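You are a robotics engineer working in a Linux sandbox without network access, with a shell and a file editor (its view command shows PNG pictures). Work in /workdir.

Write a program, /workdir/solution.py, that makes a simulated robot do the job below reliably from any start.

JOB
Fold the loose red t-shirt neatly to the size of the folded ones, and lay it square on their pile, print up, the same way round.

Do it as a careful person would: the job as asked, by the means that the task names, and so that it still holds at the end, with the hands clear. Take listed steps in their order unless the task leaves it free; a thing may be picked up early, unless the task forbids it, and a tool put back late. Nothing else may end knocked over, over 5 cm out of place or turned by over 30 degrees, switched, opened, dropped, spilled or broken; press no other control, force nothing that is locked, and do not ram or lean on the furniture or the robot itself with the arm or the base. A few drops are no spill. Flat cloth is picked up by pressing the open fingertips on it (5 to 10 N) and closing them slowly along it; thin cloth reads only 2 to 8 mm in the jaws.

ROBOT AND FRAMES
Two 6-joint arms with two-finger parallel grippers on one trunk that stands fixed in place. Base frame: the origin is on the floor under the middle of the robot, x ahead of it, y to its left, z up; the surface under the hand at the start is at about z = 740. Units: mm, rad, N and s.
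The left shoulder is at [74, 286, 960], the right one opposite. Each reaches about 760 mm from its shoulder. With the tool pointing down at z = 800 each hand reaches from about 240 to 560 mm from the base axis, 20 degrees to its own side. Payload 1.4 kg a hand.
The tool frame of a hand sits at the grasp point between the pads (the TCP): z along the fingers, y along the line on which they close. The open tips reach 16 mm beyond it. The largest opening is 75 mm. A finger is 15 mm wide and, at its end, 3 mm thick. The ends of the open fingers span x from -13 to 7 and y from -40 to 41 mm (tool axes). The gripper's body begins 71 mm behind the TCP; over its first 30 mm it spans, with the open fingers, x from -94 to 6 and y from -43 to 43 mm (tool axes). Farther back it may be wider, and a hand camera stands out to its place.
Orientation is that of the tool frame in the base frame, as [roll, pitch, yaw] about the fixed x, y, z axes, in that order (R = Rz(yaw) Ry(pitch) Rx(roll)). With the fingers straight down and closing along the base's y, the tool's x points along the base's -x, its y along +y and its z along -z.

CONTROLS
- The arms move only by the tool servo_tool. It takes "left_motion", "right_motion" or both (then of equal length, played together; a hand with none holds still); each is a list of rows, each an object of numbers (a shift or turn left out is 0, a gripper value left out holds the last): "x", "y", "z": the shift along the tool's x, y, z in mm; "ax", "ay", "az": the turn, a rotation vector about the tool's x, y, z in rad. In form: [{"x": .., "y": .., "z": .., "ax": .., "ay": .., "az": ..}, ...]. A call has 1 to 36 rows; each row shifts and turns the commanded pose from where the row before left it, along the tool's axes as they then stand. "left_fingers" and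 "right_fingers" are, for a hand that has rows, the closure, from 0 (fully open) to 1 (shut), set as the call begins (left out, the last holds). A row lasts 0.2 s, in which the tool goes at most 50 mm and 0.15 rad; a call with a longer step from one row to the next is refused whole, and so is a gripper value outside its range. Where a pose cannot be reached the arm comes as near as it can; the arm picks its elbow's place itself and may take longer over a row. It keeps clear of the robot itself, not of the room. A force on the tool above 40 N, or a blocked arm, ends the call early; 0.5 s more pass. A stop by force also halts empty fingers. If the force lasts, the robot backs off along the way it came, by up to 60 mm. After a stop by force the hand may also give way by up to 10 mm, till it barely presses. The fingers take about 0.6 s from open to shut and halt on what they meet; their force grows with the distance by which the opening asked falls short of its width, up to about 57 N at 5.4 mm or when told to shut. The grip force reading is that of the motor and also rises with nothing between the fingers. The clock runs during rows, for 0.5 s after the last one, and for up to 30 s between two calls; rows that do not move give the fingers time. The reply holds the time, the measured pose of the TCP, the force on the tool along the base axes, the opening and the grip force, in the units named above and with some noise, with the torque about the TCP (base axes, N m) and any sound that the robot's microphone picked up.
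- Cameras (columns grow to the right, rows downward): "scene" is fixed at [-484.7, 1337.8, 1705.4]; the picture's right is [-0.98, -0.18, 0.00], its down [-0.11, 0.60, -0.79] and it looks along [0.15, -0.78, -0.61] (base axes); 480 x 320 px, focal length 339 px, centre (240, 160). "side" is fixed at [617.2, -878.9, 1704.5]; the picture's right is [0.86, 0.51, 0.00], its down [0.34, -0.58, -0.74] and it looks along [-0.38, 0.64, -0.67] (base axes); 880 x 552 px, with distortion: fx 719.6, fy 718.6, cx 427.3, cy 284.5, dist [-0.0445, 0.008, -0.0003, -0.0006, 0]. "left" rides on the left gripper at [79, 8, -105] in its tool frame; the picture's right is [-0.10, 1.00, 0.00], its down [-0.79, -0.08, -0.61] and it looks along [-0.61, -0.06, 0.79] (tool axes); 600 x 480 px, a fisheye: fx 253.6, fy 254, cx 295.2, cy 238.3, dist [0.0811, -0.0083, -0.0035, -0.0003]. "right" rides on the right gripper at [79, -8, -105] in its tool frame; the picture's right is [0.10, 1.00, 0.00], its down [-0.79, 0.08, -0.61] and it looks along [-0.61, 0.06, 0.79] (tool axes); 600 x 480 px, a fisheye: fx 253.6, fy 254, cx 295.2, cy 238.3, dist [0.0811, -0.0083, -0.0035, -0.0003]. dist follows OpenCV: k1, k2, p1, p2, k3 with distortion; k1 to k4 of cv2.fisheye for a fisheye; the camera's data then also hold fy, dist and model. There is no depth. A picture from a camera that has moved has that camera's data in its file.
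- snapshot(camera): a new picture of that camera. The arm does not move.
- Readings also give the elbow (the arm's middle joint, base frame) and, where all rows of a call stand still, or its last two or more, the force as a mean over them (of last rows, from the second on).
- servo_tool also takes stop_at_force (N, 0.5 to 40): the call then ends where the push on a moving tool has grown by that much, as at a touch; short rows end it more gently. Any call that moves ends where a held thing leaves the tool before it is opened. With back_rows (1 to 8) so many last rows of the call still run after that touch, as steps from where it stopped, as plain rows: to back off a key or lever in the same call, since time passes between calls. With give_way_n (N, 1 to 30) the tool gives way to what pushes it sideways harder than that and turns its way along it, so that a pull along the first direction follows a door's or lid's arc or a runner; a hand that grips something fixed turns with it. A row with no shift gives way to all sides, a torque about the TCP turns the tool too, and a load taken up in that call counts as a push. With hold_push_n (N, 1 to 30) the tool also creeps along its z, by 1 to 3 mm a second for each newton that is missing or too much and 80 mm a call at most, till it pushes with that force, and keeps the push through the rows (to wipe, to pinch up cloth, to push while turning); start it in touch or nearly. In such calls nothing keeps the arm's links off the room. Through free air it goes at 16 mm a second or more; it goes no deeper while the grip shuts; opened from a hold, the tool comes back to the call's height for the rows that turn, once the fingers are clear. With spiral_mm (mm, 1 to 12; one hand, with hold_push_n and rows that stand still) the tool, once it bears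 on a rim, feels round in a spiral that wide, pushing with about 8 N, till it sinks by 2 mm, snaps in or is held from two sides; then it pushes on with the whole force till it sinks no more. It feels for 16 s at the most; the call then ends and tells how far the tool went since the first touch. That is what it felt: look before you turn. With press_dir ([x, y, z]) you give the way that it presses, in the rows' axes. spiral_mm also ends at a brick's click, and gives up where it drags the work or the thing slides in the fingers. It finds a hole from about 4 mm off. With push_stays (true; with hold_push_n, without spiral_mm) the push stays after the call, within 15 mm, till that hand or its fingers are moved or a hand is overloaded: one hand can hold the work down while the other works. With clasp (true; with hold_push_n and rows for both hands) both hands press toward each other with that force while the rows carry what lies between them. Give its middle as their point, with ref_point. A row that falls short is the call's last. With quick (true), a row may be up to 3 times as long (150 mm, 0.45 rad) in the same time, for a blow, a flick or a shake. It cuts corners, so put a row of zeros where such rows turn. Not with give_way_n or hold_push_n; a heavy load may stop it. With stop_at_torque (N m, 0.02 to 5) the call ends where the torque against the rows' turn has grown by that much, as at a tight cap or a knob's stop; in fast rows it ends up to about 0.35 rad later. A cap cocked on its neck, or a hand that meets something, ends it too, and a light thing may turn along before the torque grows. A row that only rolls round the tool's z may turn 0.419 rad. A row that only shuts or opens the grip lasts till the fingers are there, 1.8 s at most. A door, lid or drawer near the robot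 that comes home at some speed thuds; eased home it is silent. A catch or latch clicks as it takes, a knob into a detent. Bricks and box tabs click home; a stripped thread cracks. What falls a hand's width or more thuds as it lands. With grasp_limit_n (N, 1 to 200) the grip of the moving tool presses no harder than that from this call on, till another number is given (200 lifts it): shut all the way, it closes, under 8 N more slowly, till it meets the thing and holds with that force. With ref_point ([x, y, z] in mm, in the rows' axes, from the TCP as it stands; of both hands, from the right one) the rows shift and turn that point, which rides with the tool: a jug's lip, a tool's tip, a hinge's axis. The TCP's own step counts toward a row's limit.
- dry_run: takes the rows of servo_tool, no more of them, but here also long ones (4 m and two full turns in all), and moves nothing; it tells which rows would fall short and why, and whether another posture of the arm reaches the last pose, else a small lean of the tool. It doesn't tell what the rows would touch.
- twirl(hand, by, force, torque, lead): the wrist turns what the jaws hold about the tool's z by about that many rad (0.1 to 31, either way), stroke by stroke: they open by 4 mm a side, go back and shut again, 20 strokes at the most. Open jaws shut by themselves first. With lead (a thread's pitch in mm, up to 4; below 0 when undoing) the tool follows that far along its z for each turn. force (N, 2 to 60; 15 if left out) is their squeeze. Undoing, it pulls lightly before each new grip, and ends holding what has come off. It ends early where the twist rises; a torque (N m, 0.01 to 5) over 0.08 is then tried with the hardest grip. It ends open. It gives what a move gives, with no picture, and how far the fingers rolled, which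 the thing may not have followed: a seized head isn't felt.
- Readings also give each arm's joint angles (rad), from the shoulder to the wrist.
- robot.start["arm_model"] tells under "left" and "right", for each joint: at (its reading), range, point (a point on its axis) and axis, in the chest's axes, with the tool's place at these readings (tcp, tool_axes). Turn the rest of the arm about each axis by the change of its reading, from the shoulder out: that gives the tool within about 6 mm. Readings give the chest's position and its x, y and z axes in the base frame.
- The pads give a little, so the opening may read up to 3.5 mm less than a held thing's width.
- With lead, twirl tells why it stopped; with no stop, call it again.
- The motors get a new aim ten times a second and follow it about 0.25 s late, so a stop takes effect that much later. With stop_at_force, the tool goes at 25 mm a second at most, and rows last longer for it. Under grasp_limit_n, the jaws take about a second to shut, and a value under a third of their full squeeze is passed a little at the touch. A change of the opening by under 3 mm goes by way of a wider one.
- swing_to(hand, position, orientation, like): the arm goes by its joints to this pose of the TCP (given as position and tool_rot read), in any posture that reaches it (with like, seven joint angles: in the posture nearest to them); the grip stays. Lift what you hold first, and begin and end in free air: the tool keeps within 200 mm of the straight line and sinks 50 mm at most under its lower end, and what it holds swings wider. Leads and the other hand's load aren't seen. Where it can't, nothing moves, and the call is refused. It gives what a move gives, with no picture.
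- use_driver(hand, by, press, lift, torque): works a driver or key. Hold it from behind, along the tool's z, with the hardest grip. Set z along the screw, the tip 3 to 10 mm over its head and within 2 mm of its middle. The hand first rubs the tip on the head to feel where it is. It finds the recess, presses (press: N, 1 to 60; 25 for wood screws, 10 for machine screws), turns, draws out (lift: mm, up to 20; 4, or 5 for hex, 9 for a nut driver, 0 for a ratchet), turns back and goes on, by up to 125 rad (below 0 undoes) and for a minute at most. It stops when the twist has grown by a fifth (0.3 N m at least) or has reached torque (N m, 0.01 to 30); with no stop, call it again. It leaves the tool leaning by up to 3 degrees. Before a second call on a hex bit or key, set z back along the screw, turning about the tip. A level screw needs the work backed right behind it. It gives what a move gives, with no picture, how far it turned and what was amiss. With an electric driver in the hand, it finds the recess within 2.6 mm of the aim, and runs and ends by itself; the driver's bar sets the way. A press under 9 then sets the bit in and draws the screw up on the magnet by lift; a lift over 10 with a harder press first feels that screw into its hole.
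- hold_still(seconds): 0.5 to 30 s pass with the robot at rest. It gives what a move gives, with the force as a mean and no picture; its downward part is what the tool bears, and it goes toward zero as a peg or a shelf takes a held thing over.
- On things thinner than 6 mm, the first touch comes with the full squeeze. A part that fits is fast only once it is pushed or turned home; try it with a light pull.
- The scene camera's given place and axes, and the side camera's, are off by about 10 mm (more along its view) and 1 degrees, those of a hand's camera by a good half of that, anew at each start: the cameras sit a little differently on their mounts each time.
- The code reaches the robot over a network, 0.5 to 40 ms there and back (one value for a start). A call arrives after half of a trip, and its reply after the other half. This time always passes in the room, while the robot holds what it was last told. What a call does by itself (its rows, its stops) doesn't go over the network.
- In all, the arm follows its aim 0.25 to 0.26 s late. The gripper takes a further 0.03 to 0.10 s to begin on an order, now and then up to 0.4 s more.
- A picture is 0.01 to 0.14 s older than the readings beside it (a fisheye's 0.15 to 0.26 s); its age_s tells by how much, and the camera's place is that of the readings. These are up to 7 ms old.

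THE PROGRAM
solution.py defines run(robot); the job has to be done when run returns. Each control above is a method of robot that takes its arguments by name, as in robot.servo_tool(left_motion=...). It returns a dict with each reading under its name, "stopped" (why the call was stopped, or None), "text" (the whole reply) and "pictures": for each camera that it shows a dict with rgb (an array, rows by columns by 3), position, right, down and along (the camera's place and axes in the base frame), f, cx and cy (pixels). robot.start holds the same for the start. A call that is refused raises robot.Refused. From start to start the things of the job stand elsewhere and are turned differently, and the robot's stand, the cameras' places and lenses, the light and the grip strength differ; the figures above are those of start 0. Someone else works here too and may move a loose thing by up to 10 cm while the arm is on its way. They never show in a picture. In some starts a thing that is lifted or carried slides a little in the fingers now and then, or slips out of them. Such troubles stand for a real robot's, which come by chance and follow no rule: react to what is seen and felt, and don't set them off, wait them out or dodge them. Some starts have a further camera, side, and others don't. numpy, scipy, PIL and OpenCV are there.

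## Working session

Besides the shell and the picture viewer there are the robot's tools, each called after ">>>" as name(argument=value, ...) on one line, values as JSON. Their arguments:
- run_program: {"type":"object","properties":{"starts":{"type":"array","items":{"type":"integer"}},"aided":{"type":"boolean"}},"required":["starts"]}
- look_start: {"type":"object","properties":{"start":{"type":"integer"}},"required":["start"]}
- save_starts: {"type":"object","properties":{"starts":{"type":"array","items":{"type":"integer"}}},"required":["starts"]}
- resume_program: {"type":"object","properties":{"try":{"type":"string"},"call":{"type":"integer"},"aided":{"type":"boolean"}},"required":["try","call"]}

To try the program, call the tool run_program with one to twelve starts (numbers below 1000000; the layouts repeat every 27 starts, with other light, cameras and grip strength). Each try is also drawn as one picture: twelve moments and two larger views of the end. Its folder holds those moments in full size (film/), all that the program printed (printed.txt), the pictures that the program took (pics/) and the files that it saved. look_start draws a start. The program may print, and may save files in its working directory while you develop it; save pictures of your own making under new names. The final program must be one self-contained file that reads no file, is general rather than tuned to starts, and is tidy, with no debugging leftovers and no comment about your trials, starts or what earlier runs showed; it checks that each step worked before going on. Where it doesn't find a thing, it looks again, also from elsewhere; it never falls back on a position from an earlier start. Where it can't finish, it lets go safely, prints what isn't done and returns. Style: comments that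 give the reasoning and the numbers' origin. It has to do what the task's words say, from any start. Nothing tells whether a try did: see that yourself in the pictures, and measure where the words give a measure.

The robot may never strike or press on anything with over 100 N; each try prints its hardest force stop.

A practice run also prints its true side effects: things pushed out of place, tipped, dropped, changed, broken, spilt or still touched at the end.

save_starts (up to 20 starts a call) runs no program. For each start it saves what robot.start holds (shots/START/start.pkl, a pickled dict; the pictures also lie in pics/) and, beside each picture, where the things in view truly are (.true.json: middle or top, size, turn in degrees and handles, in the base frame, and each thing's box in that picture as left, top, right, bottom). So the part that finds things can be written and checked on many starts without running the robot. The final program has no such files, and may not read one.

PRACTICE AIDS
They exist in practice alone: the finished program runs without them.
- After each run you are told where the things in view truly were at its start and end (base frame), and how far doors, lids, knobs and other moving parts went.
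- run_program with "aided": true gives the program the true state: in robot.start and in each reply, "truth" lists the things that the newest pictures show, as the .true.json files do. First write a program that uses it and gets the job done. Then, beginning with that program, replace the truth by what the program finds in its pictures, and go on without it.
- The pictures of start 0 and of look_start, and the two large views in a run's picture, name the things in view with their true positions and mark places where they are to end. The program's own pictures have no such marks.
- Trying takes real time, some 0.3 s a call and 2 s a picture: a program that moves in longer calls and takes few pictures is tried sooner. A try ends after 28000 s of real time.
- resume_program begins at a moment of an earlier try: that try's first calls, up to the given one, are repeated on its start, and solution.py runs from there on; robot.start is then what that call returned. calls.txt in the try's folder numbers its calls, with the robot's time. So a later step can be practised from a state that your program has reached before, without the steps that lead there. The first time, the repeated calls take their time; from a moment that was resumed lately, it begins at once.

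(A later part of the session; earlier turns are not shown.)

```bash
cd /workdir && sed -n 1,480p solution.py
```

```text
"""Fold the loose t-shirt and lay it on the pile of folded ones.

The shirt lies print up, and has to end with its sides folded behind and print and collar on top:
  1. Both hands take it along the line of its right crease, lift it and lay it down on its face.
     The right side falls in behind, and a folded-over sleeve falls open.
  2. They fold the other side in by its cuff and hem.
  3. They turn the strip collar first to the robot, and roll the shoulders over onto the hem.
  4. The right hand draws the packet onto the pile by a corner, measures from above how it lies,
     and draws it into place by a side where it overhangs.
Everything is measured with the hand cameras, which are first calibrated on the shirt itself.
Lengths are in mm; angles are in degrees, except for joint angles and rotation vectors.
"""
import time
from contextlib import contextmanager, suppress

import cv2
import numpy as np
from scipy.spatial import ConvexHull, cKDTree
from scipy.spatial.transform import Rotation

HANDS = ("left", "right")
SIDE = {"left": 1.0, "right": -1.0}     # sign of each arm's y
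TABLE = 740.0                           # height of the table top
TIP = np.array([-3.0, 0.0, 16.0])       # middle between the ends of the fingers, in tool axes
OPEN = 75.0                             # largest opening of the jaws
UP = np.array([0.0, 0.0, 1.0])


# ---------------------------------------------------------------- geometry

def turn(vector):
    return cv2.Rodrigues(np.asarray(vector, float))[0]


def turn_of(R):
    return Rotation.from_matrix(R).as_rotvec()


def unit(v):
    v = np.asarray(v, float)
    return v / np.maximum(np.linalg.norm(v, axis=-1, keepdims=True), 1e-9)


def heading(degrees):
    return np.array([np.cos(np.radians(degrees)), np.sin(np.radians(degrees))])


def bearing(v):
    return float(np.degrees(np.arctan2(v[1], v[0])))


def wrap(degrees):
    return (degrees + 180.0) % 360.0 - 180.0


def at(xy, height):
    return np.array([xy[0], xy[1], TABLE + height], float)


def down(yaw=0.0, tilt=0.0):
    """Fingers down and closing across the yaw; tilt swings their ends toward the yaw."""
    return turn(UP * np.radians(yaw)) @ turn([0, -np.radians(tilt), 0]) @ np.diag([-1.0, 1.0, -1.0])


def lean(R, toward, degrees):
    """R with the fingers' ends swung toward a level direction."""
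    return turn(np.cross(unit([toward[0], toward[1], 0.0]), UP) * np.radians(degrees)) @ R


def blend(a, b, t):
    """The pose a share t of the way from a to b."""
    return a[0] + (b[0] - a[0]) * t, a[1] @ turn(turn_of(a[1].T @ b[1]) * t)


class Frame:
    """Level axes: u along the angle, v to its left."""

    def __init__(self, origin, angle):
        self.origin, self.angle = np.array(origin, float), float(angle)
        self.u, self.v = heading(angle), heading(angle + 90)

    def __call__(self, u, v):
        return self.origin + np.multiply.outer(u, self.u) + np.multiply.outer(v, self.v)

    def local(self, points):
        return (np.asarray(points)[..., :2] - self.origin) @ np.array([self.u, self.v]).T


# ---------------------------------------------------------------- the arms' geometry

class Arm:
    """One arm's kinematics, with the errors of its joint readings and of its camera's mount."""

    # Expected size of the errors: six joint zeros (rad), sag of the three pitch joints
    # (rad per N m), turn (rad) and shift (mm) of the camera on the hand, shift (mm) of the whole arm.
    SPREAD = np.r_[[0.008] * 3, [0.04] * 3, [0.002] * 3, [0.012] * 3, [4.0] * 3, [8.0] * 3]

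    def __init__(self, model, chest):
        self.used = used = [i for i, axis in enumerate(model["axis"]) if np.any(axis)]
        self.q0 = np.array(model["at"])[used]
        self.axis = unit(np.array(model["axis"])[used])
        self.point = P = np.array(model["point"])[used] + chest
        self.range = np.array(model["range"])[used]
        self.tcp, self.R0 = np.array(model["tcp"]) + chest, np.array(model["tool_axes"]).T
        self.base = P[0, :2]
        wrist = P[5] + self.axis[5] * ((P[4] - P[5]) @ self.axis[5])    # where the last two axes meet
        self.wrist = self.R0.T @ (wrist - self.tcp)
        self.links = [np.linalg.norm(P[1, :2] - self.base), np.linalg.norm(P[2] - P[1]),
                      np.linalg.norm(P[3] - P[2]), np.linalg.norm(wrist - P[3])]
        self.bend0 = self.q0[3] - self.posture(self.tcp, self.R0)[1]
        self.error = np.zeros(len(self.SPREAD))
        self.table_blue = 0.05          # how blue the table looks to this hand's camera; its pictures raise it

    def chain(self, q):
        """TCP, tool axes, and every joint's point and axis at these angles."""
        R, t, points, axes = np.eye(3), np.zeros(3), [], []
        for axis, point, angle in zip(self.axis, self.point, q - self.q0):
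            points.append(R @ point + t)
            axes.append(R @ axis)
            step = turn(axis * angle)
            t, R = t + R @ (point - step @ point), R @ step
        return R @ self.tcp + t, R @ self.R0, np.array(points), np.array(axes)

    def angles(self, tcp, R, q):
        """The joint angles near q that give this pose."""
        for _ in range(12):
            p, Q, points, axes = self.chain(q)
            miss = np.r_[tcp - p, 200 * turn_of(R @ Q.T)]
            if np.abs(miss).max() < 0.5:
                break
            J = np.vstack([np.cross(axes, p - points).T, 200 * axes.T])
            q = q + np.clip(np.linalg.solve(J.T @ J + 20 * np.eye(6), J.T @ miss), -0.5, 0.5)
        return q

    def correction(self, q, error=None):
        """Shift of the TCP and turn of the hand from where they are read to where they are."""
        error = self.error if error is None else error
        p, R, points, axes = self.chain(q)
        # Rough masses (kg) of upper arm, forearm, wrist and hand; the fitted sag takes up their scale.
        masses = ((0.7, (points[1] + points[2]) / 2), (0.8, (points[2] + points[3]) / 2), (0.4, points[4]), (0.8, points[5]))
        torque = [sum(np.cross(c - points[j], -UP) @ axes[j] * m * 0.0098 for m, c in masses[j - 1:]) for j in (1, 2, 3)]
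        p2, R2 = self.chain(q + error[:6] + np.r_[0, error[6:9] * torque, 0, 0])[:2]
        return p2 - p + error[15:], R2 @ R.T

    def posture(self, tcp, R):
        """Shoulder-to-wrist span, wrist bend and hand roll that this pose asks for."""
        offset, upper, fore, last = self.links
        c = tcp + R @ self.wrist
        out = np.append(unit(c[:2] - self.base), 0.0)
        pitch = np.arctan2(R[:, 2] @ out, -R[2, 2])
        r = np.linalg.norm(c[:2] - self.base) - offset - last * np.sin(pitch)
        h = c[2] + last * np.cos(pitch) - self.point[1, 2]
        span = np.hypot(r, h)
        rise = np.arctan2(h, r) - np.arccos(np.clip((fore**2 + span**2 - upper**2) / (2 * fore * span), -1, 1))
        hinge = out * np.cos(pitch) + UP * np.sin(pitch)
        return span, rise - pitch, np.arctan2(hinge @ R[:, 1], -hinge @ R[:, 0])

    def lean_needed(self, tip, R, spare=0.0):
        """Least outward lean (degrees) that keeps the elbow and the wrist off their limits, with reach to spare."""
        tip = tip + np.r_[spare * unit(tip[:2] - self.base), 0]
        for degrees in range(0, 80, 2):
            Q = lean(R, tip[:2] - self.base, degrees)
            span, bend, _ = self.posture(tip - Q @ TIP, Q)
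            if span < self.links[1] + self.links[2] - 12 and abs(bend + self.bend0) < self.range[3, 1] - 0.05:
                return degrees
        return 80

    def within_roll(self, tip, R):
        """R, rolled back by as much as it would take the last joint past its limit."""
        limit = self.range[5, 1] - 0.08
        for _ in range(2):      # the wrist lies off the tool's axis, so rolling shifts it a little
            roll = self.posture(tip - R @ TIP, R)[2]
            R = R @ turn(UP * (np.clip(roll, -limit, limit) - roll))
        return R


# ---------------------------------------------------------------- pictures

RED = 0.15          # (R - G) / (R + G) is about 0.35 on the shirts and below 0 on the table
CLOTH = 5.5         # height at which the outline of flat cloth is seen
APEX = np.array([5.5, 2.1, 16.0])   # the corner of a finger's end that its camera sees (y from the jaw's face)
# A finger's cross-sections as (z, x from, x to, thickness); they fix what it hides.
FINGER = ((16, -13, 5, 3), (-20, -22, 6, 14), (-55, -40, 6, 34), (-75, -40, 6, 34))


class View:
    """A hand camera's picture with the readings that go with it."""

    def __init__(self, hand, arm, picture, reading):
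        self.hand, self.arm, self.lens = hand, arm, picture
        self.rgb = picture["rgb"]
        self.q = np.array(reading[hand + "_joint angles"])[arm.used]
        self.tcp = np.array(reading[hand + "_position"], float)
        self.tool = Rotation.from_euler("xyz", reading[hand + "_tool_rot"]).as_matrix()
        self.gap = reading[hand + "_finger_gap"]
        axes = Rotation.from_matrix(np.array([picture[k] for k in ("right", "down", "along")]).T).as_matrix()
        self.mount = self.tool.T @ (np.asarray(picture["position"]) - self.tcp), self.tool.T @ axes
        self.own = np.zeros(6)          # what this one picture is off by beyond the arm's errors
        self.place()
        colour = cv2.GaussianBlur(self.rgb.astype(np.float32), (0, 0), 0.9)
        r, g, b = cv2.split(colour)
        self.red = (r - g) / (r + g + 14)
        self.light = g
        # The table is the bluest large thing in view, by 0.05 to 0.2 as the camera's colour cast has it.
        blue = (b - r) / (b + r + 14)
        arm.table_blue = max(arm.table_blue, np.percentile(np.where(self.unhidden() & (g > 30), blue, -1), 90))
        self.blue = blue - (0.65 * arm.table_blue - 0.025)      # above 0 on the table, below on grey and white

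    def mounted(self, error):
        return self.mount[0] + error[12:15], turn(error[9:12]) @ self.mount[1]

    def pose(self, error=None):
        error = self.arm.error if error is None else error
        shift, rotation = self.arm.correction(self.q, error)
        position, axes = self.mounted(error)
        tool = rotation @ self.tool
        return self.tcp + shift + tool @ position + self.own[3:], turn(self.own[:3]) @ tool @ axes

    def place(self):
        self.position, self.axes = self.pose()

    def pixels(self, rays):
        """Fisheye projection of directions in camera axes."""
        k, across = self.lens["dist"], np.hypot(rays[..., 0], rays[..., 1]) + 1e-9
        t = np.minimum(np.arctan2(across, rays[..., 2]), 1.5)
        scale = t * (1 + t**2 * (k[0] + t**2 * (k[1] + t**2 * (k[2] + t**2 * k[3])))) / across
        return np.stack([self.lens["cx"] + self.lens["f"] * scale * rays[..., 0],
                         self.lens["cy"] + self.lens["fy"] * scale * rays[..., 1]], -1)

    def rays(self, pixels):
        k = self.lens["dist"]
        a = (pixels - [self.lens["cx"], self.lens["cy"]]) / [self.lens["f"], self.lens["fy"]]
        t = bent = np.linalg.norm(a, axis=-1, keepdims=True) + 1e-9
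        for _ in range(8):
            t = bent / (1 + t**2 * (k[0] + t**2 * (k[1] + t**2 * (k[2] + t**2 * k[3]))))
        return np.concatenate([a * np.sin(t) / bent, np.cos(t)], -1)

    def project(self, points):
        return self.pixels((points - self.position) @ self.axes)

    def ground(self, rays, height):
        """Where rays (camera axes) meet the level plane at this height over the table."""
        d = rays @ self.axes.T
        return self.position[:2] + d[..., :2] * ((TABLE + height - self.position[2]) / np.minimum(d[..., 2], -1e-3))[..., None]

    def on_hand(self, points, error=None):
        """Pixels of points given in tool axes."""
        position, axes = self.mounted(self.arm.error if error is None else error)
        return self.pixels((points - position) @ axes)

    def unhidden(self):
        """Mask of the pixels inside the lens's circle that the hand itself does not cover."""
        hidden = np.zeros(self.rgb.shape[:2], np.uint8)
        for side in (-1, 1):
            corners = [[x, side * (self.gap / 2 + y), z] for z, x0, x1, w in FINGER for x in (x0, x1) for y in (0, w)]
            cv2.fillConvexPoly(hidden, cv2.convexHull(self.on_hand(np.array(corners, float)).astype(np.int32)), 1)
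        top = int(self.on_hand(np.array([6.0, 0.0, -55.0]))[1])
        hidden[top:] = 1
        margin = 5 if self.arm.error.any() else 13      # the camera's mount is 10 px off until calibrated
        hidden = cv2.dilate(hidden, cv2.getStructuringElement(cv2.MORPH_ELLIPSE, (2 * margin + 1,) * 2))
        lens = np.zeros_like(hidden)
        cv2.circle(lens, (int(self.lens["cx"]), int(self.lens["cy"])), 292, 1, -1)
        lens[:3] = lens[:, :3] = lens[:, -3:] = 0
        return (lens > 0) & (hidden == 0)

    def brown(self):
        """Mask of wood and card: reddish too, but (G - B) / (R - B) is about 0.3 on them and 0.1 on the cloth."""
        r, g, b = cv2.split(cv2.GaussianBlur(self.rgb.astype(np.float32), (0, 0), 2))
        yellow = (g - b) / np.maximum(r - b, 10)
        reddish = cv2.erode((self.red > RED).astype(np.uint8), np.ones((5, 5), np.uint8)) > 0
        brown = reddish & (yellow > np.percentile(np.r_[yellow[reddish], 1], 10) + 0.12)
        return cv2.dilate(cv2.erode(brown.astype(np.uint8), np.ones((7, 7), np.uint8)), np.ones((13, 13), np.uint8)) > 0

    def edges(self):
        """Rays to the red's border, rays a pixel farther out, and whether table (else print) lies there."""
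        def sample(image, p):
            return cv2.remap(image.astype(np.float32), p[None].astype(np.float32), None, cv2.INTER_LINEAR)[0]
        mask = cv2.morphologyEx((self.red > RED).astype(np.uint8), cv2.MORPH_OPEN, np.ones((3, 3), np.uint8))
        found = [c[::2, 0] for c in cv2.findContours(mask, cv2.RETR_LIST, cv2.CHAIN_APPROX_NONE)[0] if len(c) > 12]
        p = np.vstack(found + [np.zeros((1, 2))]).astype(float)
        smooth = cv2.GaussianBlur(np.clip(self.red, -0.1, 0.4), (0, 0), 1.3)
        out = -unit(np.c_[sample(cv2.Sobel(smooth, -1, 1, 0), p), sample(cv2.Sobel(smooth, -1, 0, 1), p)])
        inner, outer = sample(self.red, p - 3 * out), sample(self.red, p + 3 * out)
        for _ in range(2):      # slide each point to where the redness is halfway between its sides
            slope = np.maximum(sample(self.red, p - out) - sample(self.red, p + out), 0.04) / 2
            p += out * np.clip((sample(self.red, p) - (inner + outer) / 2) / slope, -1, 1)[:, None]
        lighter = sample(self.light, p + 2 * out) / (sample(self.light, p - 3 * out) + 1)
        table = (sample(self.blue, p + 4 * out) > -0.015) & (sample(self.light, p + 4 * out) > 18)
        white = ~table & (lighter > 1.5) & (sample(self.light, p + 2 * out) > 110)
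        keep = (table | white) & (inner > RED + 0.03) & (sample(self.unhidden(), p) > 0.99) & (sample(self.blue, p - 3 * out) < -0.05)
        return self.rays(p[keep]), self.rays((p + out)[keep]), table[keep]


def fingertips(views):
    """Pixels of both fingers' ends. Only the fingers stay dark in every one of a hand's pictures."""
    bright = np.max([v.rgb.max(2) for v in views], 0).astype(np.float32)
    tips = []
    for side in (-1, 1):
        x, y = views[0].on_hand(APEX * [1, side, 1] + [0, side * views[0].gap / 2, 0]).astype(int)
        window = bright[y - 30:y + 45, x - 35:x + 35]
        dark = (window < (np.percentile(window, 8) + np.median(window[:12])) / 2).astype(np.uint8)
        _, label, stats, _ = cv2.connectedComponentsWithStats(dark)
        rows, columns = np.nonzero(label == 1 + np.argmax(stats[1:, cv2.CC_STAT_AREA]))
        end = rows <= rows.min() + 2
        tips.append([x - 35 + columns[end].mean(), y - 30 + rows.min() - 0.5])
    return np.array(tips)


def calibrate(views, arms, region):
    """Fit the arms' errors so that all pictures put the shirt's outline and print in the same place.

    Returns each picture's median misfit in mm."""
    size = len(Arm.SPREAD)
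    first = {hand: i * size for i, hand in enumerate(HANDS)}
    spread = np.r_[Arm.SPREAD, Arm.SPREAD, np.tile([0.003] * 3 + [0.7] * 3, len(views))]
    edges = [v.edges() for v in views]
    seen = {hand: fingertips([v for v in views if v.hand == hand]) for hand in HANDS}
    for gate in (45, 35, 25, 18, 12, 8, 6, 4, 4, 3, 3):
        state = np.r_[arms["left"].error, arms["right"].error, np.concatenate([v.own for v in views])]
        H, g = np.diag(spread**-2), -state / spread**2
        clouds = []
        for i, (view, (rays, beyond, table)) in enumerate(zip(views, edges)):
            # How the camera turns and shifts with each unknown.
            moves = np.zeros((6, len(state)))
            moves[:, 2 * size + 6 * i:2 * size + 6 * i + 6] = np.eye(6)
            for k, step in enumerate(np.diag(Arm.SPREAD * 0.05)):
                position, axes = view.pose(view.arm.error + step)
                moves[:, first[view.hand] + k] = np.r_[turn_of(axes @ view.axes.T), position - view.position] / step[k]
            # The hands are read right to a few millimetres, whatever their turn.
            arm_only = moves.copy()
            arm_only[:, 2 * size:] = arm_only[:, first[view.hand] + 9:first[view.hand] + 15] = 0
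            shift = view.arm.correction(view.q)[0]
            J = arm_only[3:] + np.cross(arm_only[:3].T, view.tcp + shift - view.position).T
            H += J.T @ J * 0.05
            g -= J.T @ shift * 0.05
            p = view.ground(rays, CLOTH)
            reach = np.c_[p - view.position[:2], np.full(len(p), TABLE + CLOTH - view.position[2])]
            use = (np.linalg.norm(reach[:, :2], axis=1) < -1.6 * reach[:, 2]) & region(p, gate + 15) & (table | (gate <= 8))
            along = view.ground(unit(rays + 0.004 * np.cross(rays, unit(beyond - rays))), CLOTH) - p
            normal = unit(along[:, ::-1] * [1, -1])
            pixel = ((view.ground(beyond, CLOTH) - p) * normal).sum(1)
            normal *= np.sign(pixel)[:, None]
            parallax = (reach[:, :2] * normal).sum(1) / -reach[:, 2]
            lifted = np.c_[normal, parallax]
            J = np.c_[np.cross(reach, lifted), lifted]
            clouds.append([x[use] for x in (p, normal, table, J, pixel, parallax)] + [moves])
        keys = [np.c_[p, gate * 1.5 * normal, 1e3 * table] for p, normal, table, *_ in clouds]
        misfits = [[] for _ in views]
        for b, (pb, nb, _, Jb, sb, hb, mb) in enumerate(clouds):
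            tree = cKDTree(keys[b])
            for a, (pa, na, table, Ja, sa, ha, ma) in enumerate(clouds):
                if a == b or min(len(pa), len(pb)) < 20:
                    continue
                distance, j = tree.query(keys[a], distance_upper_bound=gate + 2)
                i = np.nonzero(np.isfinite(distance))[0]
                j = j[i]
                miss = ((pa[i] - pb[j]) * unit(na[i] + nb[j])).sum(1)
                # Folded edges stand up to 10 mm higher than flat ones, so unlike viewing angles count less.
                noise = 0.3 + 0.25 * (sa[i]**2 + sb[j]**2) + (np.where(table[i], 4, 1) * (ha[i] - hb[j]))**2 + (gate / 4)**2 * (gate > 4)
                weight = 0.3 / len(views) / (noise + miss**2)
                J, moves = np.c_[Ja[i], -Jb[j]], np.vstack([ma, mb])
                H += moves.T @ (J.T * weight @ J) @ moves
                g -= moves.T @ (J.T @ (weight * miss))
                misfits[a].append(np.abs(miss))
        for hand in HANDS:
            view = next(v for v in views if v.hand == hand)
            ends = np.array([APEX * [1, side, 1] + [0, side * view.gap / 2, 0] for side in (-1, 1)])
            now = view.on_hand(ends).ravel()
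            J = np.zeros((4, len(state)))
            for k, step in enumerate(np.diag(Arm.SPREAD * 0.05)):
                J[:, first[hand] + k] = (view.on_hand(ends, view.arm.error + step).ravel() - now) / step[k]
            H += J.T @ J
            g += J.T @ (seen[hand].ravel() - now)
        state += np.linalg.solve(H, g)
        for hand in HANDS:
            arms[hand].error = state[first[hand]:first[hand] + size].copy()
        for view, own in zip(views, state[2 * size:].reshape(-1, 6)):
            view.own = own.copy()
            view.place()
    return [np.median(np.concatenate(m + [[9.0]])) for m in misfits]


GRID = 2.0                                              # mm per cell of the plan of the table
PLAN_X, PLAN_Y = np.arange(80, 900, GRID), np.arange(-760, 640, GRID)


def densify(polygon, spacing=3.0):
    """Evenly spaced points of a closed anticlockwise polygon, and its outward normals there."""
    closed = np.vstack([polygon, polygon[:1]])
    length = np.r_[0, np.cumsum(np.linalg.norm(np.diff(closed, axis=0), axis=1))]
    s = np.arange(0, length[-1], spacing)
    points = np.c_[np.interp(s, length, closed[:, 0]), np.interp(s, length, closed[:, 1])]
    along = unit(np.roll(points, -2, 0) - np.roll(points, 2, 0))
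    return points, along[:, ::-1] * [1, -1]


class Patch:
    """One connected red area on the table: its outline, and the cells of white print in it."""

    def __init__(self, contour, white, table):
        corner = [PLAN_X[0], PLAN_Y[0]]
        polygon = contour[:, 0, ::-1] * GRID + corner
        if cv2.contourArea(polygon.astype(np.float32), oriented=True) < 0:
            polygon = polygon[::-1]
        points, self.normals = densify(np.mean([np.roll(polygon, k, 0) for k in (-1, 0, 1)], 0))
        self.points = points + self.normals * GRID / 2       # contours run through the border cells' middles
        inside = cv2.drawContours(np.zeros(white.shape, np.uint8), [contour], -1, 1, -1)
        cells = np.argwhere(inside) * GRID + corner
        self.area, self.centre = len(cells) * GRID**2, cells.mean(0)
        # White specks along the outline are glare on its edge, not print.
        self.print = np.argwhere(cv2.erode(inside, np.ones((7, 7), np.uint8)) & white) * GRID + corner
        # Where no table shows beyond the outline and its shadow, it is only the end of the view.
        beyond = np.array([(self.points + mm * self.normals - corner) / GRID for mm in (5, 9, 14)])
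        beyond = np.clip(beyond, 0, np.array(table.shape) - 1).astype(int)
        self.seen = table[beyond[..., 0], beyond[..., 1]].any(0)

    def farthest(self, direction):
        reach = self.points @ unit(direction)
        return self.points[reach > reach.max() - 1.5].mean(0)

    def depth(self, point):
        """Distance of a point from the outline, positive inside."""
        return cv2.pointPolygonTest(self.points.astype(np.float32), (float(point[0]), float(point[1])), True)


def plan(views, height):
    """Masks over the plan's cells at this height: red, bare table and white print."""
    cells = np.stack(np.meshgrid(PLAN_X, PLAN_Y, [TABLE + height], indexing="ij"), -1)[:, :, 0]
    red, table, white = np.zeros((3,) + cells.shape[:2], bool)
    for view in views:
        pixels = view.project(cells).astype(np.float32)
        redness, blueness, light, free = (cv2.remap(image.astype(np.float32), pixels, None, cv2.INTER_LINEAR)
                                          for image in (view.red, view.blue, view.light, view.unhidden() & ~view.brown()))
        free = (free > 0.99) & (np.linalg.norm(cells[..., :2] - view.position[:2], axis=-1) < 2.2 * (view.position[2] - TABLE))
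        is_red, is_blue = free & (redness > RED), free & (redness < RED) & (blueness > 0)
        if not is_red.any() or not is_blue.any():
            continue
        red |= is_red
        white |= free & ~is_red & (blueness < 0.02) & (light > 1.6 * np.median(light[is_red]))
        table |= is_blue & (light > 0.4 * np.median(light[is_blue]))
    return red, table, white


def patches(views, height=CLOTH):
    """The red areas that the views show, largest first, as seen at this height over the table."""
    red, table, white = plan(views, height)
    # A raised edge hides the table behind it from one side only: what any view shows as table is table.
    cloth, kernel = (red & ~table).astype(np.uint8), np.ones((3, 3), np.uint8)
    cloth = cv2.morphologyEx(cv2.morphologyEx(cloth, cv2.MORPH_CLOSE, kernel), cv2.MORPH_OPEN, kernel)
    contours = cv2.findContours(cloth, cv2.RETR_EXTERNAL, cv2.CHAIN_APPROX_NONE)[0]
    found = [Patch(c, white, table) for c in contours if cv2.contourArea(c) * GRID**2 > 4000]
    return sorted(found, key=lambda patch: -patch.area)


def table_span(views):
    """The x at which the table top begins and ends."""
    red, table, _ = plan(views, 0.0)
    top = cv2.morphologyEx((red | table).astype(np.uint8), cv2.MORPH_OPEN, np.ones((7, 7), np.uint8))
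    _, label, stats, _ = cv2.connectedComponentsWithStats(top)
    top = (label == 1 + np.argmax(stats[1:, cv2.CC_STAT_AREA]))[:, np.abs(PLAN_Y) < 400]
    top = top[:, top.any(0)]
    return float(np.median(PLAN_X[np.argmax(top, 0)])), float(np.median(PLAN_X[::-1][np.argmax(top[::-1], 0)]))


# ---------------------------------------------------------------- moving the hands

class Trouble(Exception):
    """A step did not work."""


class Hands:
    """Moves of both arms. A pose is (point between the fingers' ends, tool axes), as they truly stand."""

    HOVER = 14.0        # height over the cloth's support from which a hand feels its way down
    TRAVEL = 75.0       # height of the fingertips on the way; the tape gun is 58 mm high
    SQUEEZE = 25        # N; holds the shirt's weight many times over

    def __init__(self, robot):
        self.robot, self.reading = robot, dict(robot.start)
        chest = np.array(robot.start["chest position"])
```

>>> run_program(starts=[123,124,126,127,129,130,131,132,134,137,141,160], aided=false)

```text
start 123: the program ran to its end; ended at 236 s after 170 calls; force stops 0; side effects: none; picture: runs/070_start123/film.png
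truly, at the start (base frame, mm): red t-shirt middle [438.0, 30.0, 744.0], its own corners (two of the hem, then the upper outer ends) [[222.0, 193.0, 756.0], [421.0, -70.0, 749.0], [567.0, -205.0, 743.0], [500.0, 79.0, 749.0]], the middle of its top edge [630.0, 55.0, 742.0], 82% lying open; folded red t-shirt middle [362.0, -412.0, 771.0], turned -84.0 degrees; folded red t-shirt middle [374.0, -404.0, 750.0], turned -86.0 degrees
truly, at the end (base frame, mm): red t-shirt middle [359.0, -411.0, 793.0], its own corners (two of the hem, then the upper outer ends) [[447.0, -365.0, 791.0], [440.0, -429.0, 793.0], [401.0, -358.0, 799.0], [395.0, -442.0, 794.0]], the middle of its top edge [468.0, -403.0, 783.0], 27% lying open; folded red t-shirt middle [362.0, -412.0, 771.0], turned -84.0 degrees; folded red t-shirt middle [374.0, -404.0, 750.0], turned -86.0 degrees; red tape gun middle [406.0, 435.0, 769.0], turned 0.0 degrees
truly, parts that move: brown carton back bottom flap turns from 90 (shut) to 0 (open) degrees: 0 at the start, 0 to 0 on the way, 0 at the end; brown carton back wall turns from 90 (shut) to 0 (open) degrees: 178 at the start, 178 to 178 on the way, 178 at the end; brown carton right top flap turns from 90 (shut) to 0 (open) degrees: -0 at the start, -0 to -0 on the way, -0 at the end; brown carton back top flap turns from 90 (shut) to 0 (open) degrees: 0 at the start, 0 to 0 on the way, 0 at the end; brown carton right bottom flap turns from 90 (shut) to 0 (open) degrees: -0 at the start, -0 to -0 on the way, -0 at the end; brown carton right wall turns from 90 (shut) to 0 (open) degrees: 2 at the start, 2 to 2 on the way, 2 at the end
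Done: the shirt measures 222 x 202 mm on a pile of 223 x 190 mm, is turned by -3 degrees, reaches 9 mm beyond the pile and has its collar 5 mm off its middle.

start 124: the program ran to its end; ended at 219 s after 162 calls; force stops 0; side effects: none; picture: runs/070_start124/film.png
truly, at the start (base frame, mm): red t-shirt middle [491.0, 146.0, 744.0], its own corners (two of the hem, then the upper outer ends) [[356.0, 381.0, 756.0], [437.0, 61.0, 750.0], [520.0, -120.0, 743.0], [568.0, 168.0, 749.0]], the middle of its top edge [678.0, 95.0, 742.0], 82% lying open; folded red t-shirt middle [427.0, -305.0, 771.0], turned -96.0 degrees; folded red t-shirt middle [437.0, -308.0, 750.0], turned -99.0 degrees; red tape gun middle [406.0, 535.0, 769.0], turned 0.0 degrees
truly, at the end (base frame, mm): red t-shirt middle [414.0, -304.0, 793.0], its own corners (two of the hem, then the upper outer ends) [[525.0, -269.0, 792.0], [501.0, -340.0, 792.0], [461.0, -254.0, 804.0], [386.0, -302.0, 791.0]], the middle of its top edge [520.0, -317.0, 789.0], 27% lying open; folded red t-shirt middle [427.0, -305.0, 771.0], turned -96.0 degrees; folded red t-shirt middle [437.0, -308.0, 750.0], turned -99.0 degrees; red tape gun middle [406.0, 535.0, 769.0], turned 0.0 degrees
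truly, parts that move: brown carton right bottom flap turns from 90 (shut) to 0 (open) degrees: -0 at the start, -0 to -0 on the way, -0 at the end
Done: the shirt measures 222 x 200 mm on a pile of 223 x 189 mm, is turned by -2 degrees, reaches 9 mm beyond the pile and has its collar 5 mm off its middle.

start 126: the program ran to its end; ended at 223 s after 157 calls; force stops 0; side effects: none; picture: runs/070_start126/film.png
truly, at the start (base frame, mm): red t-shirt middle [469.0, 20.0, 744.0], its own corners (two of the hem, then the upper outer ends) [[233.0, 153.0, 756.0], [466.0, -81.0, 749.0], [629.0, -195.0, 743.0], [524.0, 78.0, 749.0]], the middle of its top edge [656.0, 71.0, 742.0], 82% lying open; folded red t-shirt middle [478.0, -382.0, 771.0], turned -98.0 degrees; red tape gun middle [405.0, 435.0, 769.0], turned 0.0 degrees; folded red t-shirt middle [488.0, -386.0, 750.0], turned -100.0 degrees
truly, at the end (base frame, mm): red t-shirt middle [473.0, -386.0, 793.0], its own corners (two of the hem, then the upper outer ends) [[574.0, -372.0, 791.0], [561.0, -425.0, 790.0], [526.0, -342.0, 801.0], [463.0, -405.0, 786.0]], the middle of its top edge [579.0, -415.0, 783.0], 27% lying open; folded red t-shirt middle [478.0, -382.0, 771.0], turned -98.0 degrees; folded red t-shirt middle [488.0, -386.0, 750.0], turned -100.0 degrees; red tape gun middle [405.0, 435.0, 769.0], turned 0.0 degrees
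truly, parts that move: brown carton right wall turns from 90 (shut) to 0 (open) degrees: 2 at the start, 2 to 2 on the way, 2 at the end; brown carton back bottom flap turns from 90 (shut) to 0 (open) degrees: 0 at the start, 0 to 0 on the way, 0 at the end; brown carton back wall turns from 90 (shut) to 0 (open) degrees: 178 at the start, 178 to 178 on the way, 178 at the end; brown carton right top flap turns from 90 (shut) to 0 (open) degrees: -0 at the start, -0 to -0 on the way, -0 at the end; brown carton back top flap turns from 90 (shut) to 0 (open) degrees: 0 at the start, 0 to 0 on the way, 0 at the end; brown carton right bottom flap turns from 90 (shut) to 0 (open) degrees: -0 at the start, -0 to -0 on the way, -0 at the end
Done: the shirt measures 226 x 196 mm on a pile of 223 x 189 mm, is turned by -5 degrees, reaches 16 mm beyond the pile and has its collar 4 mm off its middle.

start 127: the program ran to its end; ended at 231 s after 159 calls; force stops 0; side effects: none; picture: runs/070_start127/film.png
truly, at the start (base frame, mm): red t-shirt middle [475.0, 102.0, 744.0], its own corners (two of the hem, then the upper outer ends) [[345.0, 340.0, 756.0], [419.0, 18.0, 749.0], [497.0, -165.0, 743.0], [552.0, 122.0, 749.0]], the middle of its top edge [661.0, 46.0, 742.0], 82% lying open; folded red t-shirt middle [467.0, -352.0, 771.0], turned -101.0 degrees; folded red t-shirt middle [477.0, -354.0, 750.0], turned -103.0 degrees
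truly, at the end (base frame, mm): red t-shirt middle [466.0, -347.0, 793.0], its own corners (two of the hem, then the upper outer ends) [[561.0, -322.0, 791.0], [534.0, -396.0, 796.0], [530.0, -307.0, 799.0], [455.0, -360.0, 787.0]], the middle of its top edge [583.0, -368.0, 781.0], 29% lying open; folded red t-shirt middle [467.0, -352.0, 771.0], turned -101.0 degrees; folded red t-shirt middle [477.0, -354.0, 750.0], turned -103.0 degrees; red tape gun middle [406.0, 485.0, 769.0], turned 0.0 degrees
truly, parts that move: brown carton right bottom flap turns from 90 (shut) to 0 (open) degrees: -0 at the start, -0 to -0 on the way, -0 at the end; brown carton back bottom flap turns from 90 (shut) to 0 (open) degrees: 0 at the start, 0 to 0 on the way, 0 at the end; brown carton right wall turns from 90 (shut) to 0 (open) degrees: 2 at the start, 2 to 2 on the way, 2 at the end; brown carton right top flap turns from 90 (shut) to 0 (open) degrees: -0 at the start, -0 to -0 on the way, -0 at the end; brown carton back top flap turns from 90 (shut) to 0 (open) degrees: 0 at the start, 0 to 0 on the way, 0 at the end
Done: the shirt measures 230 x 199 mm on a pile of 224 x 190 mm, is turned by -1 degrees, reaches 16 mm beyond the pile and has its collar 2 mm off its middle.

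start 129: the program ran to its end; ended at 221 s after 156 calls; force stops 0; side effects: none; picture: runs/070_start129/film.png
truly, at the start (base frame, mm): red t-shirt middle [408.0, 71.0, 744.0], its own corners (two of the hem, then the upper outer ends) [[224.0, 270.0, 755.0], [374.0, -25.0, 749.0], [494.0, -183.0, 743.0], [478.0, 109.0, 749.0]], the middle of its top edge [601.0, 62.0, 742.0], 82% lying open; folded red t-shirt middle [362.0, -294.0, 771.0], turned -78.0 degrees; folded red t-shirt middle [373.0, -282.0, 750.0], turned -81.0 degrees
truly, at the end (base frame, mm): red t-shirt middle [349.0, -297.0, 794.0], its own corners (two of the hem, then the upper outer ends) [[432.0, -273.0, 792.0], [437.0, -310.0, 797.0], [385.0, -239.0, 807.0], [327.0, -292.0, 795.0]], the middle of its top edge [459.0, -278.0, 783.0], 27% lying open; folded red t-shirt middle [362.0, -294.0, 771.0], turned -78.0 degrees; folded red t-shirt middle [373.0, -282.0, 750.0], turned -81.0 degrees; red tape gun middle [405.0, 535.0, 769.0], turned 0.0 degrees
truly, parts that move: brown carton right bottom flap turns from 90 (shut) to 0 (open) degrees: -0 at the start, -0 to -0 on the way, -0 at the end
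Done: the shirt measures 221 x 201 mm on a pile of 222 x 189 mm, is turned by -3 degrees, reaches 10 mm beyond the pile and has its collar 7 mm off its middle.

start 130: the program ran to its end; ended at 275 s after 191 calls; force stops 0; side effects: none; picture: runs/070_start130/film.png
truly, at the start (base frame, mm): red t-shirt middle [411.0, 95.0, 744.0], its own corners (two of the hem, then the upper outer ends) [[239.0, 305.0, 756.0], [372.0, 2.0, 749.0], [482.0, -163.0, 743.0], [483.0, 129.0, 749.0]], the middle of its top edge [603.0, 76.0, 742.0], 82% lying open; red tape gun middle [406.0, 485.0, 769.0], turned 0.0 degrees; folded red t-shirt middle [425.0, -365.0, 771.0], turned -74.0 degrees; folded red t-shirt middle [435.0, -353.0, 750.0], turned -77.0 degrees
truly, at the end (base frame, mm): red t-shirt middle [396.0, -361.0, 794.0], its own corners (two of the hem, then the upper outer ends) [[480.0, -295.0, 792.0], [498.0, -363.0, 789.0], [416.0, -299.0, 805.0], [368.0, -369.0, 789.0]], the middle of its top edge [497.0, -324.0, 789.0], 28% lying open; folded red t-shirt middle [425.0, -365.0, 771.0], turned -74.0 degrees; folded red t-shirt middle [435.0, -353.0, 750.0], turned -77.0 degrees; red tape gun middle [406.0, 485.0, 769.0], turned 0.0 degrees
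truly, parts that move: brown carton back bottom flap turns from 90 (shut) to 0 (open) degrees: 0 at the start, 0 to 0 on the way, 0 at the end; brown carton right top flap turns from 90 (shut) to 0 (open) degrees: -0 at the start, -0 to -0 on the way, -0 at the end; brown carton back wall turns from 90 (shut) to 0 (open) degrees: 178 at the start, 178 to 178 on the way, 178 at the end; brown carton right bottom flap turns from 90 (shut) to 0 (open) degrees: -0 at the start, -0 to -0 on the way, -0 at the end; brown carton right wall turns from 90 (shut) to 0 (open) degrees: 2 at the start, 2 to 2 on the way, 2 at the end
Done: the shirt measures 224 x 210 mm on a pile of 223 x 191 mm, is turned by 1 degrees, reaches 24 mm beyond the pile and has its collar 3 mm off its middle.

start 131: the program ran to its end; ended at 245 s after 176 calls; force stops 0; side effects: none; picture: runs/070_start131/film.png
truly, at the start (base frame, mm): red t-shirt middle [576.0, -101.0, 744.0], its own corners (two of the hem, then the upper outer ends) [[400.0, 106.0, 756.0], [539.0, -194.0, 749.0], [653.0, -357.0, 743.0], [648.0, -65.0, 749.0]], the middle of its top edge [769.0, -117.0, 742.0], 81% lying open; folded red t-shirt middle [412.0, -532.0, 771.0], turned -85.0 degrees; folded red t-shirt middle [424.0, -524.0, 750.0], turned -88.0 degrees; red tape gun middle [456.0, 335.0, 769.0], turned 0.0 degrees
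truly, at the end (base frame, mm): red t-shirt middle [413.0, -525.0, 794.0], its own corners (two of the hem, then the upper outer ends) [[492.0, -481.0, 792.0], [502.0, -531.0, 793.0], [447.0, -480.0, 800.0], [467.0, -537.0, 791.0]], the middle of its top edge [521.0, -516.0, 785.0], 28% lying open; folded red t-shirt middle [412.0, -532.0, 771.0], turned -85.0 degrees; folded red t-shirt middle [424.0, -524.0, 750.0], turned -88.0 degrees; red tape gun middle [456.0, 335.0, 769.0], turned 0.0 degrees; brown carton right wall middle [437.0, 515.0, 744.0], turned to 2.0 degrees (shut 90.0, open 0.0); brown carton back bottom flap middle [356.0, 550.0, 751.0], turned to 0.0 degrees (shut 90.0, open 0.0); brown carton right top flap middle [514.0, 515.0, 744.0], turned to -0.0 degrees (shut 90.0, open 0.0); brown carton back wall middle [437.0, 550.0, 751.0], turned to 178.0 degrees (shut 90.0, open 0.0)
truly, parts that move: brown carton right bottom flap turns from 90 (shut) to 0 (open) degrees: -0 at the start, -0 to -0 on the way, -0 at the end; brown carton right wall turns from 90 (shut) to 0 (open) degrees: 2 at the start, 2 to 2 on the way, 2 at the end; brown carton back bottom flap turns from 90 (shut) to 0 (open) degrees: 0 at the start, 0 to 0 on the way, 0 at the end; brown carton back wall turns from 90 (shut) to 0 (open) degrees: 178 at the start, 178 to 178 on the way, 178 at the end; brown carton right top flap turns from 90 (shut) to 0 (open) degrees: -0 at the start, -0 to -0 on the way, -0 at the end; brown carton back top flap turns from 90 (shut) to 0 (open) degrees: 0 at the start, 0 to 0 on the way, 0 at the end; brown carton front bottom flap turns from 90 (shut) to 0 (open) degrees: 0 at the start, 0 to 0 on the way, 0 at the end
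Done: the shirt measures 226 x 204 mm on a pile of 224 x 191 mm, is turned by 3 degrees, reaches 17 mm beyond the pile and has its collar 6 mm off its middle.

start 132: the program ran to its end; ended at 225 s after 166 calls; force stops 0; side effects: none; picture: runs/070_start132/film.png
truly, at the start (base frame, mm): red t-shirt middle [452.0, 89.0, 744.0], its own corners (two of the hem, then the upper outer ends) [[271.0, 292.0, 756.0], [416.0, -5.0, 749.0], [533.0, -166.0, 743.0], [522.0, 126.0, 749.0]], the middle of its top edge [645.0, 77.0, 742.0], 82% lying open; folded red t-shirt middle [443.0, -360.0, 771.0], turned -74.0 degrees; folded red t-shirt middle [453.0, -349.0, 750.0], turned -76.0 degrees; red tape gun middle [456.0, 485.0, 769.0], turned 0.0 degrees
truly, at the end (base frame, mm): red t-shirt middle [421.0, -363.0, 794.0], its own corners (two of the hem, then the upper outer ends) [[516.0, -322.0, 793.0], [536.0, -361.0, 799.0], [425.0, -298.0, 804.0], [384.0, -377.0, 788.0]], the middle of its top edge [520.0, -326.0, 797.0], 26% lying open; folded red t-shirt middle [443.0, -360.0, 771.0], turned -74.0 degrees; folded red t-shirt middle [453.0, -349.0, 750.0], turned -76.0 degrees; red tape gun middle [456.0, 485.0, 769.0], turned 0.0 degrees
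truly, parts that move: brown carton right bottom flap turns from 90 (shut) to 0 (open) degrees: -0 at the start, -0 to -0 on the way, -0 at the end; brown carton back bottom flap turns from 90 (shut) to 0 (open) degrees: 0 at the start, 0 to 0 on the way, 0 at the end; brown carton right wall turns from 90 (shut) to 0 (open) degrees: 2 at the start, 2 to 2 on the way, 2 at the end
Done: the shirt measures 217 x 190 mm on a pile of 222 x 189 mm, is turned by 2 degrees, reaches 6 mm beyond the pile and has its collar 5 mm off its middle.

start 134: the program ran to its end; ended at 220 s after 161 calls; force stops 0; side effects: none; picture: runs/070_start134/film.png
truly, at the start (base frame, mm): red t-shirt middle [443.0, 152.0, 744.0], its own corners (two of the hem, then the upper outer ends) [[312.0, 390.0, 756.0], [388.0, 68.0, 749.0], [466.0, -115.0, 743.0], [520.0, 172.0, 749.0]], the middle of its top edge [629.0, 97.0, 742.0], 82% lying open; folded red t-shirt middle [405.0, -317.0, 771.0], turned -85.0 degrees; folded red t-shirt middle [417.0, -309.0, 750.0], turned -88.0 degrees; red tape gun middle [356.0, 535.0, 769.0], turned 0.0 degrees
truly, at the end (base frame, mm): red t-shirt middle [389.0, -313.0, 795.0], its own corners (two of the hem, then the upper outer ends) [[481.0, -288.0, 793.0], [478.0, -337.0, 789.0], [431.0, -256.0, 810.0], [342.0, -313.0, 796.0]], the middle of its top edge [503.0, -297.0, 783.0], 27% lying open; folded red t-shirt middle [405.0, -317.0, 771.0], turned -85.0 degrees; folded red t-shirt middle [417.0, -309.0, 750.0], turned -88.0 degrees; red tape gun middle [356.0, 535.0, 769.0], turned 0.0 degrees
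truly, parts that move: brown carton right bottom flap turns from 90 (shut) to 0 (open) degrees: -0 at the start, -0 to -0 on the way, -0 at the end; brown carton back top flap turns from 90 (shut) to 0 (open) degrees: 0 at the start, 0 to 0 on the way, 0 at the end
Done: the shirt measures 220 x 193 mm on a pile of 221 x 188 mm, is turned by -0 degrees, reaches 9 mm beyond the pile and has its collar 2 mm off its middle.

start 137: the program ran to its end; ended at 242 s after 177 calls; force stops 0; side effects: none; picture: runs/070_start137/film.png
truly, at the start (base frame, mm): red t-shirt middle [470.0, -81.0, 744.0], its own corners (two of the hem, then the upper outer ends) [[362.0, 167.0, 756.0], [407.0, -160.0, 749.0], [468.0, -349.0, 742.0], [549.0, -68.0, 748.0]], the middle of its top edge [650.0, -153.0, 742.0], 81% lying open; folded red t-shirt middle [389.0, -515.0, 771.0], turned -81.0 degrees; folded red t-shirt middle [400.0, -504.0, 750.0], turned -84.0 degrees; red tape gun middle [406.0, 335.0, 769.0], turned 0.0 degrees
truly, at the end (base frame, mm): red t-shirt middle [386.0, -512.0, 793.0], its own corners (two of the hem, then the upper outer ends) [[484.0, -465.0, 793.0], [470.0, -539.0, 788.0], [420.0, -449.0, 799.0], [350.0, -508.0, 792.0]], the middle of its top edge [499.0, -483.0, 790.0], 29% lying open; folded red t-shirt middle [387.0, -518.0, 771.0], turned -82.0 degrees; folded red t-shirt middle [400.0, -505.0, 750.0], turned -84.0 degrees; red tape gun middle [406.0, 335.0, 769.0], turned 0.0 degrees; brown carton right wall middle [387.0, 515.0, 744.0], turned to 2.0 degrees (shut 90.0, open 0.0); brown carton right top flap middle [464.0, 515.0, 744.0], turned to -0.0 degrees (shut 90.0, open 0.0); brown carton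 back wall middle [387.0, 550.0, 751.0], turned to 178.0 degrees (shut 90.0, open 0.0); brown carton back bottom flap middle [306.0, 550.0, 751.0], turned to 0.0 degrees (shut 90.0, open 0.0)
truly, parts that move: brown carton right bottom flap turns from 90 (shut) to 0 (open) degrees: -0 at the start, -0 to -0 on the way, -0 at the end; brown carton right wall turns from 90 (shut) to 0 (open) degrees: 2 at the start, 2 to 2 on the way, 2 at the end; brown carton back bottom flap turns from 90 (shut) to 0 (open) degrees: 0 at the start, 0 to 0 on the way, 0 at the end; brown carton back wall turns from 90 (shut) to 0 (open) degrees: 178 at the start, 178 to 178 on the way, 178 at the end; brown carton right top flap turns from 90 (shut) to 0 (open) degrees: -0 at the start, -0 to -0 on the way, -0 at the end; brown carton back top flap turns from 90 (shut) to 0 (open) degrees: 0 at the start, 0 to 0 on the way, 0 at the end; brown carton front bottom flap turns from 90 (shut) to 0 (open) degrees: 0 at the start, 0 to 0 on the way, 0 at the end
Done: the shirt measures 227 x 211 mm on a pile of 223 x 188 mm, is turned by -4 degrees, reaches 17 mm beyond the pile and has its collar 2 mm off its middle.

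start 141: the program ran to its end; ended at 245 s after 175 calls; force stops 0; side effects: none; picture: runs/070_start141/film.png
truly, at the start (base frame, mm): red t-shirt middle [398.0, -24.0, 744.0], its own corners (two of the hem, then the upper outer ends) [[217.0, 178.0, 756.0], [362.0, -119.0, 749.0], [479.0, -279.0, 743.0], [468.0, 12.0, 749.0]], the middle of its top edge [591.0, -37.0, 742.0], 82% lying open; folded red t-shirt middle [351.0, -385.0, 771.0], turned -93.0 degrees; folded red t-shirt middle [361.0, -385.0, 750.0], turned -95.0 degrees; red tape gun middle [405.0, 435.0, 769.0], turned 0.0 degrees
truly, at the end (base frame, mm): red t-shirt middle [351.0, -377.0, 794.0], its own corners (two of the hem, then the upper outer ends) [[433.0, -366.0, 792.0], [421.0, -407.0, 793.0], [400.0, -335.0, 795.0], [389.0, -422.0, 791.0]], the middle of its top edge [465.0, -383.0, 781.0], 27% lying open; folded red t-shirt middle [348.0, -387.0, 771.0], turned -94.0 degrees; folded red t-shirt middle [360.0, -385.0, 750.0], turned -95.0 degrees; red tape gun middle [405.0, 435.0, 769.0], turned 0.0 degrees
truly, parts that move: brown carton right wall turns from 90 (shut) to 0 (open) degrees: 2 at the start, 2 to 2 on the way, 2 at the end; brown carton back bottom flap turns from 90 (shut) to 0 (open) degrees: 0 at the start, 0 to 0 on the way, 0 at the end; brown carton back wall turns from 90 (shut) to 0 (open) degrees: 178 at the start, 178 to 178 on the way, 178 at the end; brown carton right top flap turns from 90 (shut) to 0 (open) degrees: -0 at the start, -0 to -0 on the way, -0 at the end; brown carton back top flap turns from 90 (shut) to 0 (open) degrees: 0 at the start, 0 to 0 on the way, 0 at the end; brown carton right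 bottom flap turns from 90 (shut) to 0 (open) degrees: -0 at the start, -0 to -0 on the way, -0 at the end
Done: the shirt measures 227 x 193 mm on a pile of 225 x 190 mm, is turned by -3 degrees, reaches 14 mm beyond the pile and has its collar 5 mm off its middle.

start 160: the program ran to its end; ended at 230 s after 166 calls; force stops 0; side effects: none; picture: runs/070_start160/film.png
truly, at the start (base frame, mm): red t-shirt middle [502.0, 81.0, 744.0], its own corners (two of the hem, then the upper outer ends) [[304.0, 266.0, 756.0], [475.0, -17.0, 750.0], [606.0, -166.0, 743.0], [569.0, 124.0, 749.0]], the middle of its top edge [696.0, 86.0, 742.0], 82% lying open; folded red t-shirt middle [441.0, -385.0, 771.0], turned -90.0 degrees; folded red t-shirt middle [451.0, -382.0, 750.0], turned -92.0 degrees; red tape gun middle [456.0, 485.0, 769.0], turned 0.0 degrees
truly, at the end (base frame, mm): red t-shirt middle [430.0, -391.0, 794.0], its own corners (two of the hem, then the upper outer ends) [[533.0, -385.0, 800.0], [529.0, -430.0, 797.0], [462.0, -330.0, 805.0], [418.0, -405.0, 791.0]], the middle of its top edge [530.0, -397.0, 802.0], 26% lying open; folded red t-shirt middle [439.0, -386.0, 771.0], turned -90.0 degrees; folded red t-shirt middle [451.0, -382.0, 750.0], turned -92.0 degrees; red tape gun middle [456.0, 485.0, 769.0], turned 0.0 degrees
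truly, parts that move: brown carton right bottom flap turns from 90 (shut) to 0 (open) degrees: -0 at the start, -0 to -0 on the way, -0 at the end; brown carton back bottom flap turns from 90 (shut) to 0 (open) degrees: 0 at the start, 0 to 0 on the way, 0 at the end; brown carton right wall turns from 90 (shut) to 0 (open) degrees: 2 at the start, 2 to 2 on the way, 2 at the end
Done: the shirt measures 218 x 195 mm on a pile of 222 x 188 mm, is turned by -5 degrees, reaches 14 mm beyond the pile and has its collar 3 mm off its middle.
```

```bash
cd /workdir && cat dev/upics.py && python3 dev/upics.py $(ls runs | grep ^070_) && ls runs/070_start130 runs/070_start130/film
```

```text
# upics.py runs... : last look from above in an unaided run, rectified with the camera's given place
import sys,glob,json; sys.path.insert(0,'/workdir/dev')
from show import *
def pic(f):
    c=json.load(open(f[:-4]+'.json')); v=View.__new__(View); v.lens=c; v.rgb=cv2.imread(f); v.position=np.array(c['position']); v.axes=np.array([c[k] for k in('right','down','along')]).T; return v
if __name__=='__main__':
    ims=[]; n=260; k=1.2
    for run in sys.argv[1:]:
        fs=sorted(glob.glob(f'/workdir/runs/{run}/pics/*_right.png'))[-2:]; v=pic(fs[0])
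        b,g,r=cv2.split(v.rgb.astype(np.float32)); m=((r-g)/(r+g+14)>.2).astype(np.uint8); m[330:]=0
        _,lab,st,ce=cv2.connectedComponentsWithStats(m); i=1+np.argmax(st[1:,4]); c=v.ground(v.rays(ce[i][None]),55)[0]
        f=Frame(c,0); g=(n/2-np.arange(n))*k; U,V=np.meshgrid(g,g,indexing='ij'); pts=np.dstack([f(U,V),np.full((n,n),795)])
        im=cv2.remap(v.rgb,v.project(pts).astype(np.float32),None,cv2.INTER_CUBIC); cv2.putText(im,run[:3]+'/'+run[9:],(4,12),0,0.4,(255,255,255),1); ims.append(im)
    sheet(ims,4,'/workdir/view/a.png')
runs/070_start130:
calls.txt
film
film.png
pics
printed.txt
solution.py

runs/070_start130/film:
00_0s.png
01_19s.png
02_39s.png
03_58s.png
04_76s.png
05_94s.png
06_124s.png
07_147s.png
08_173s.png
09_206s.png
10_245s.png
11_275s.png
```

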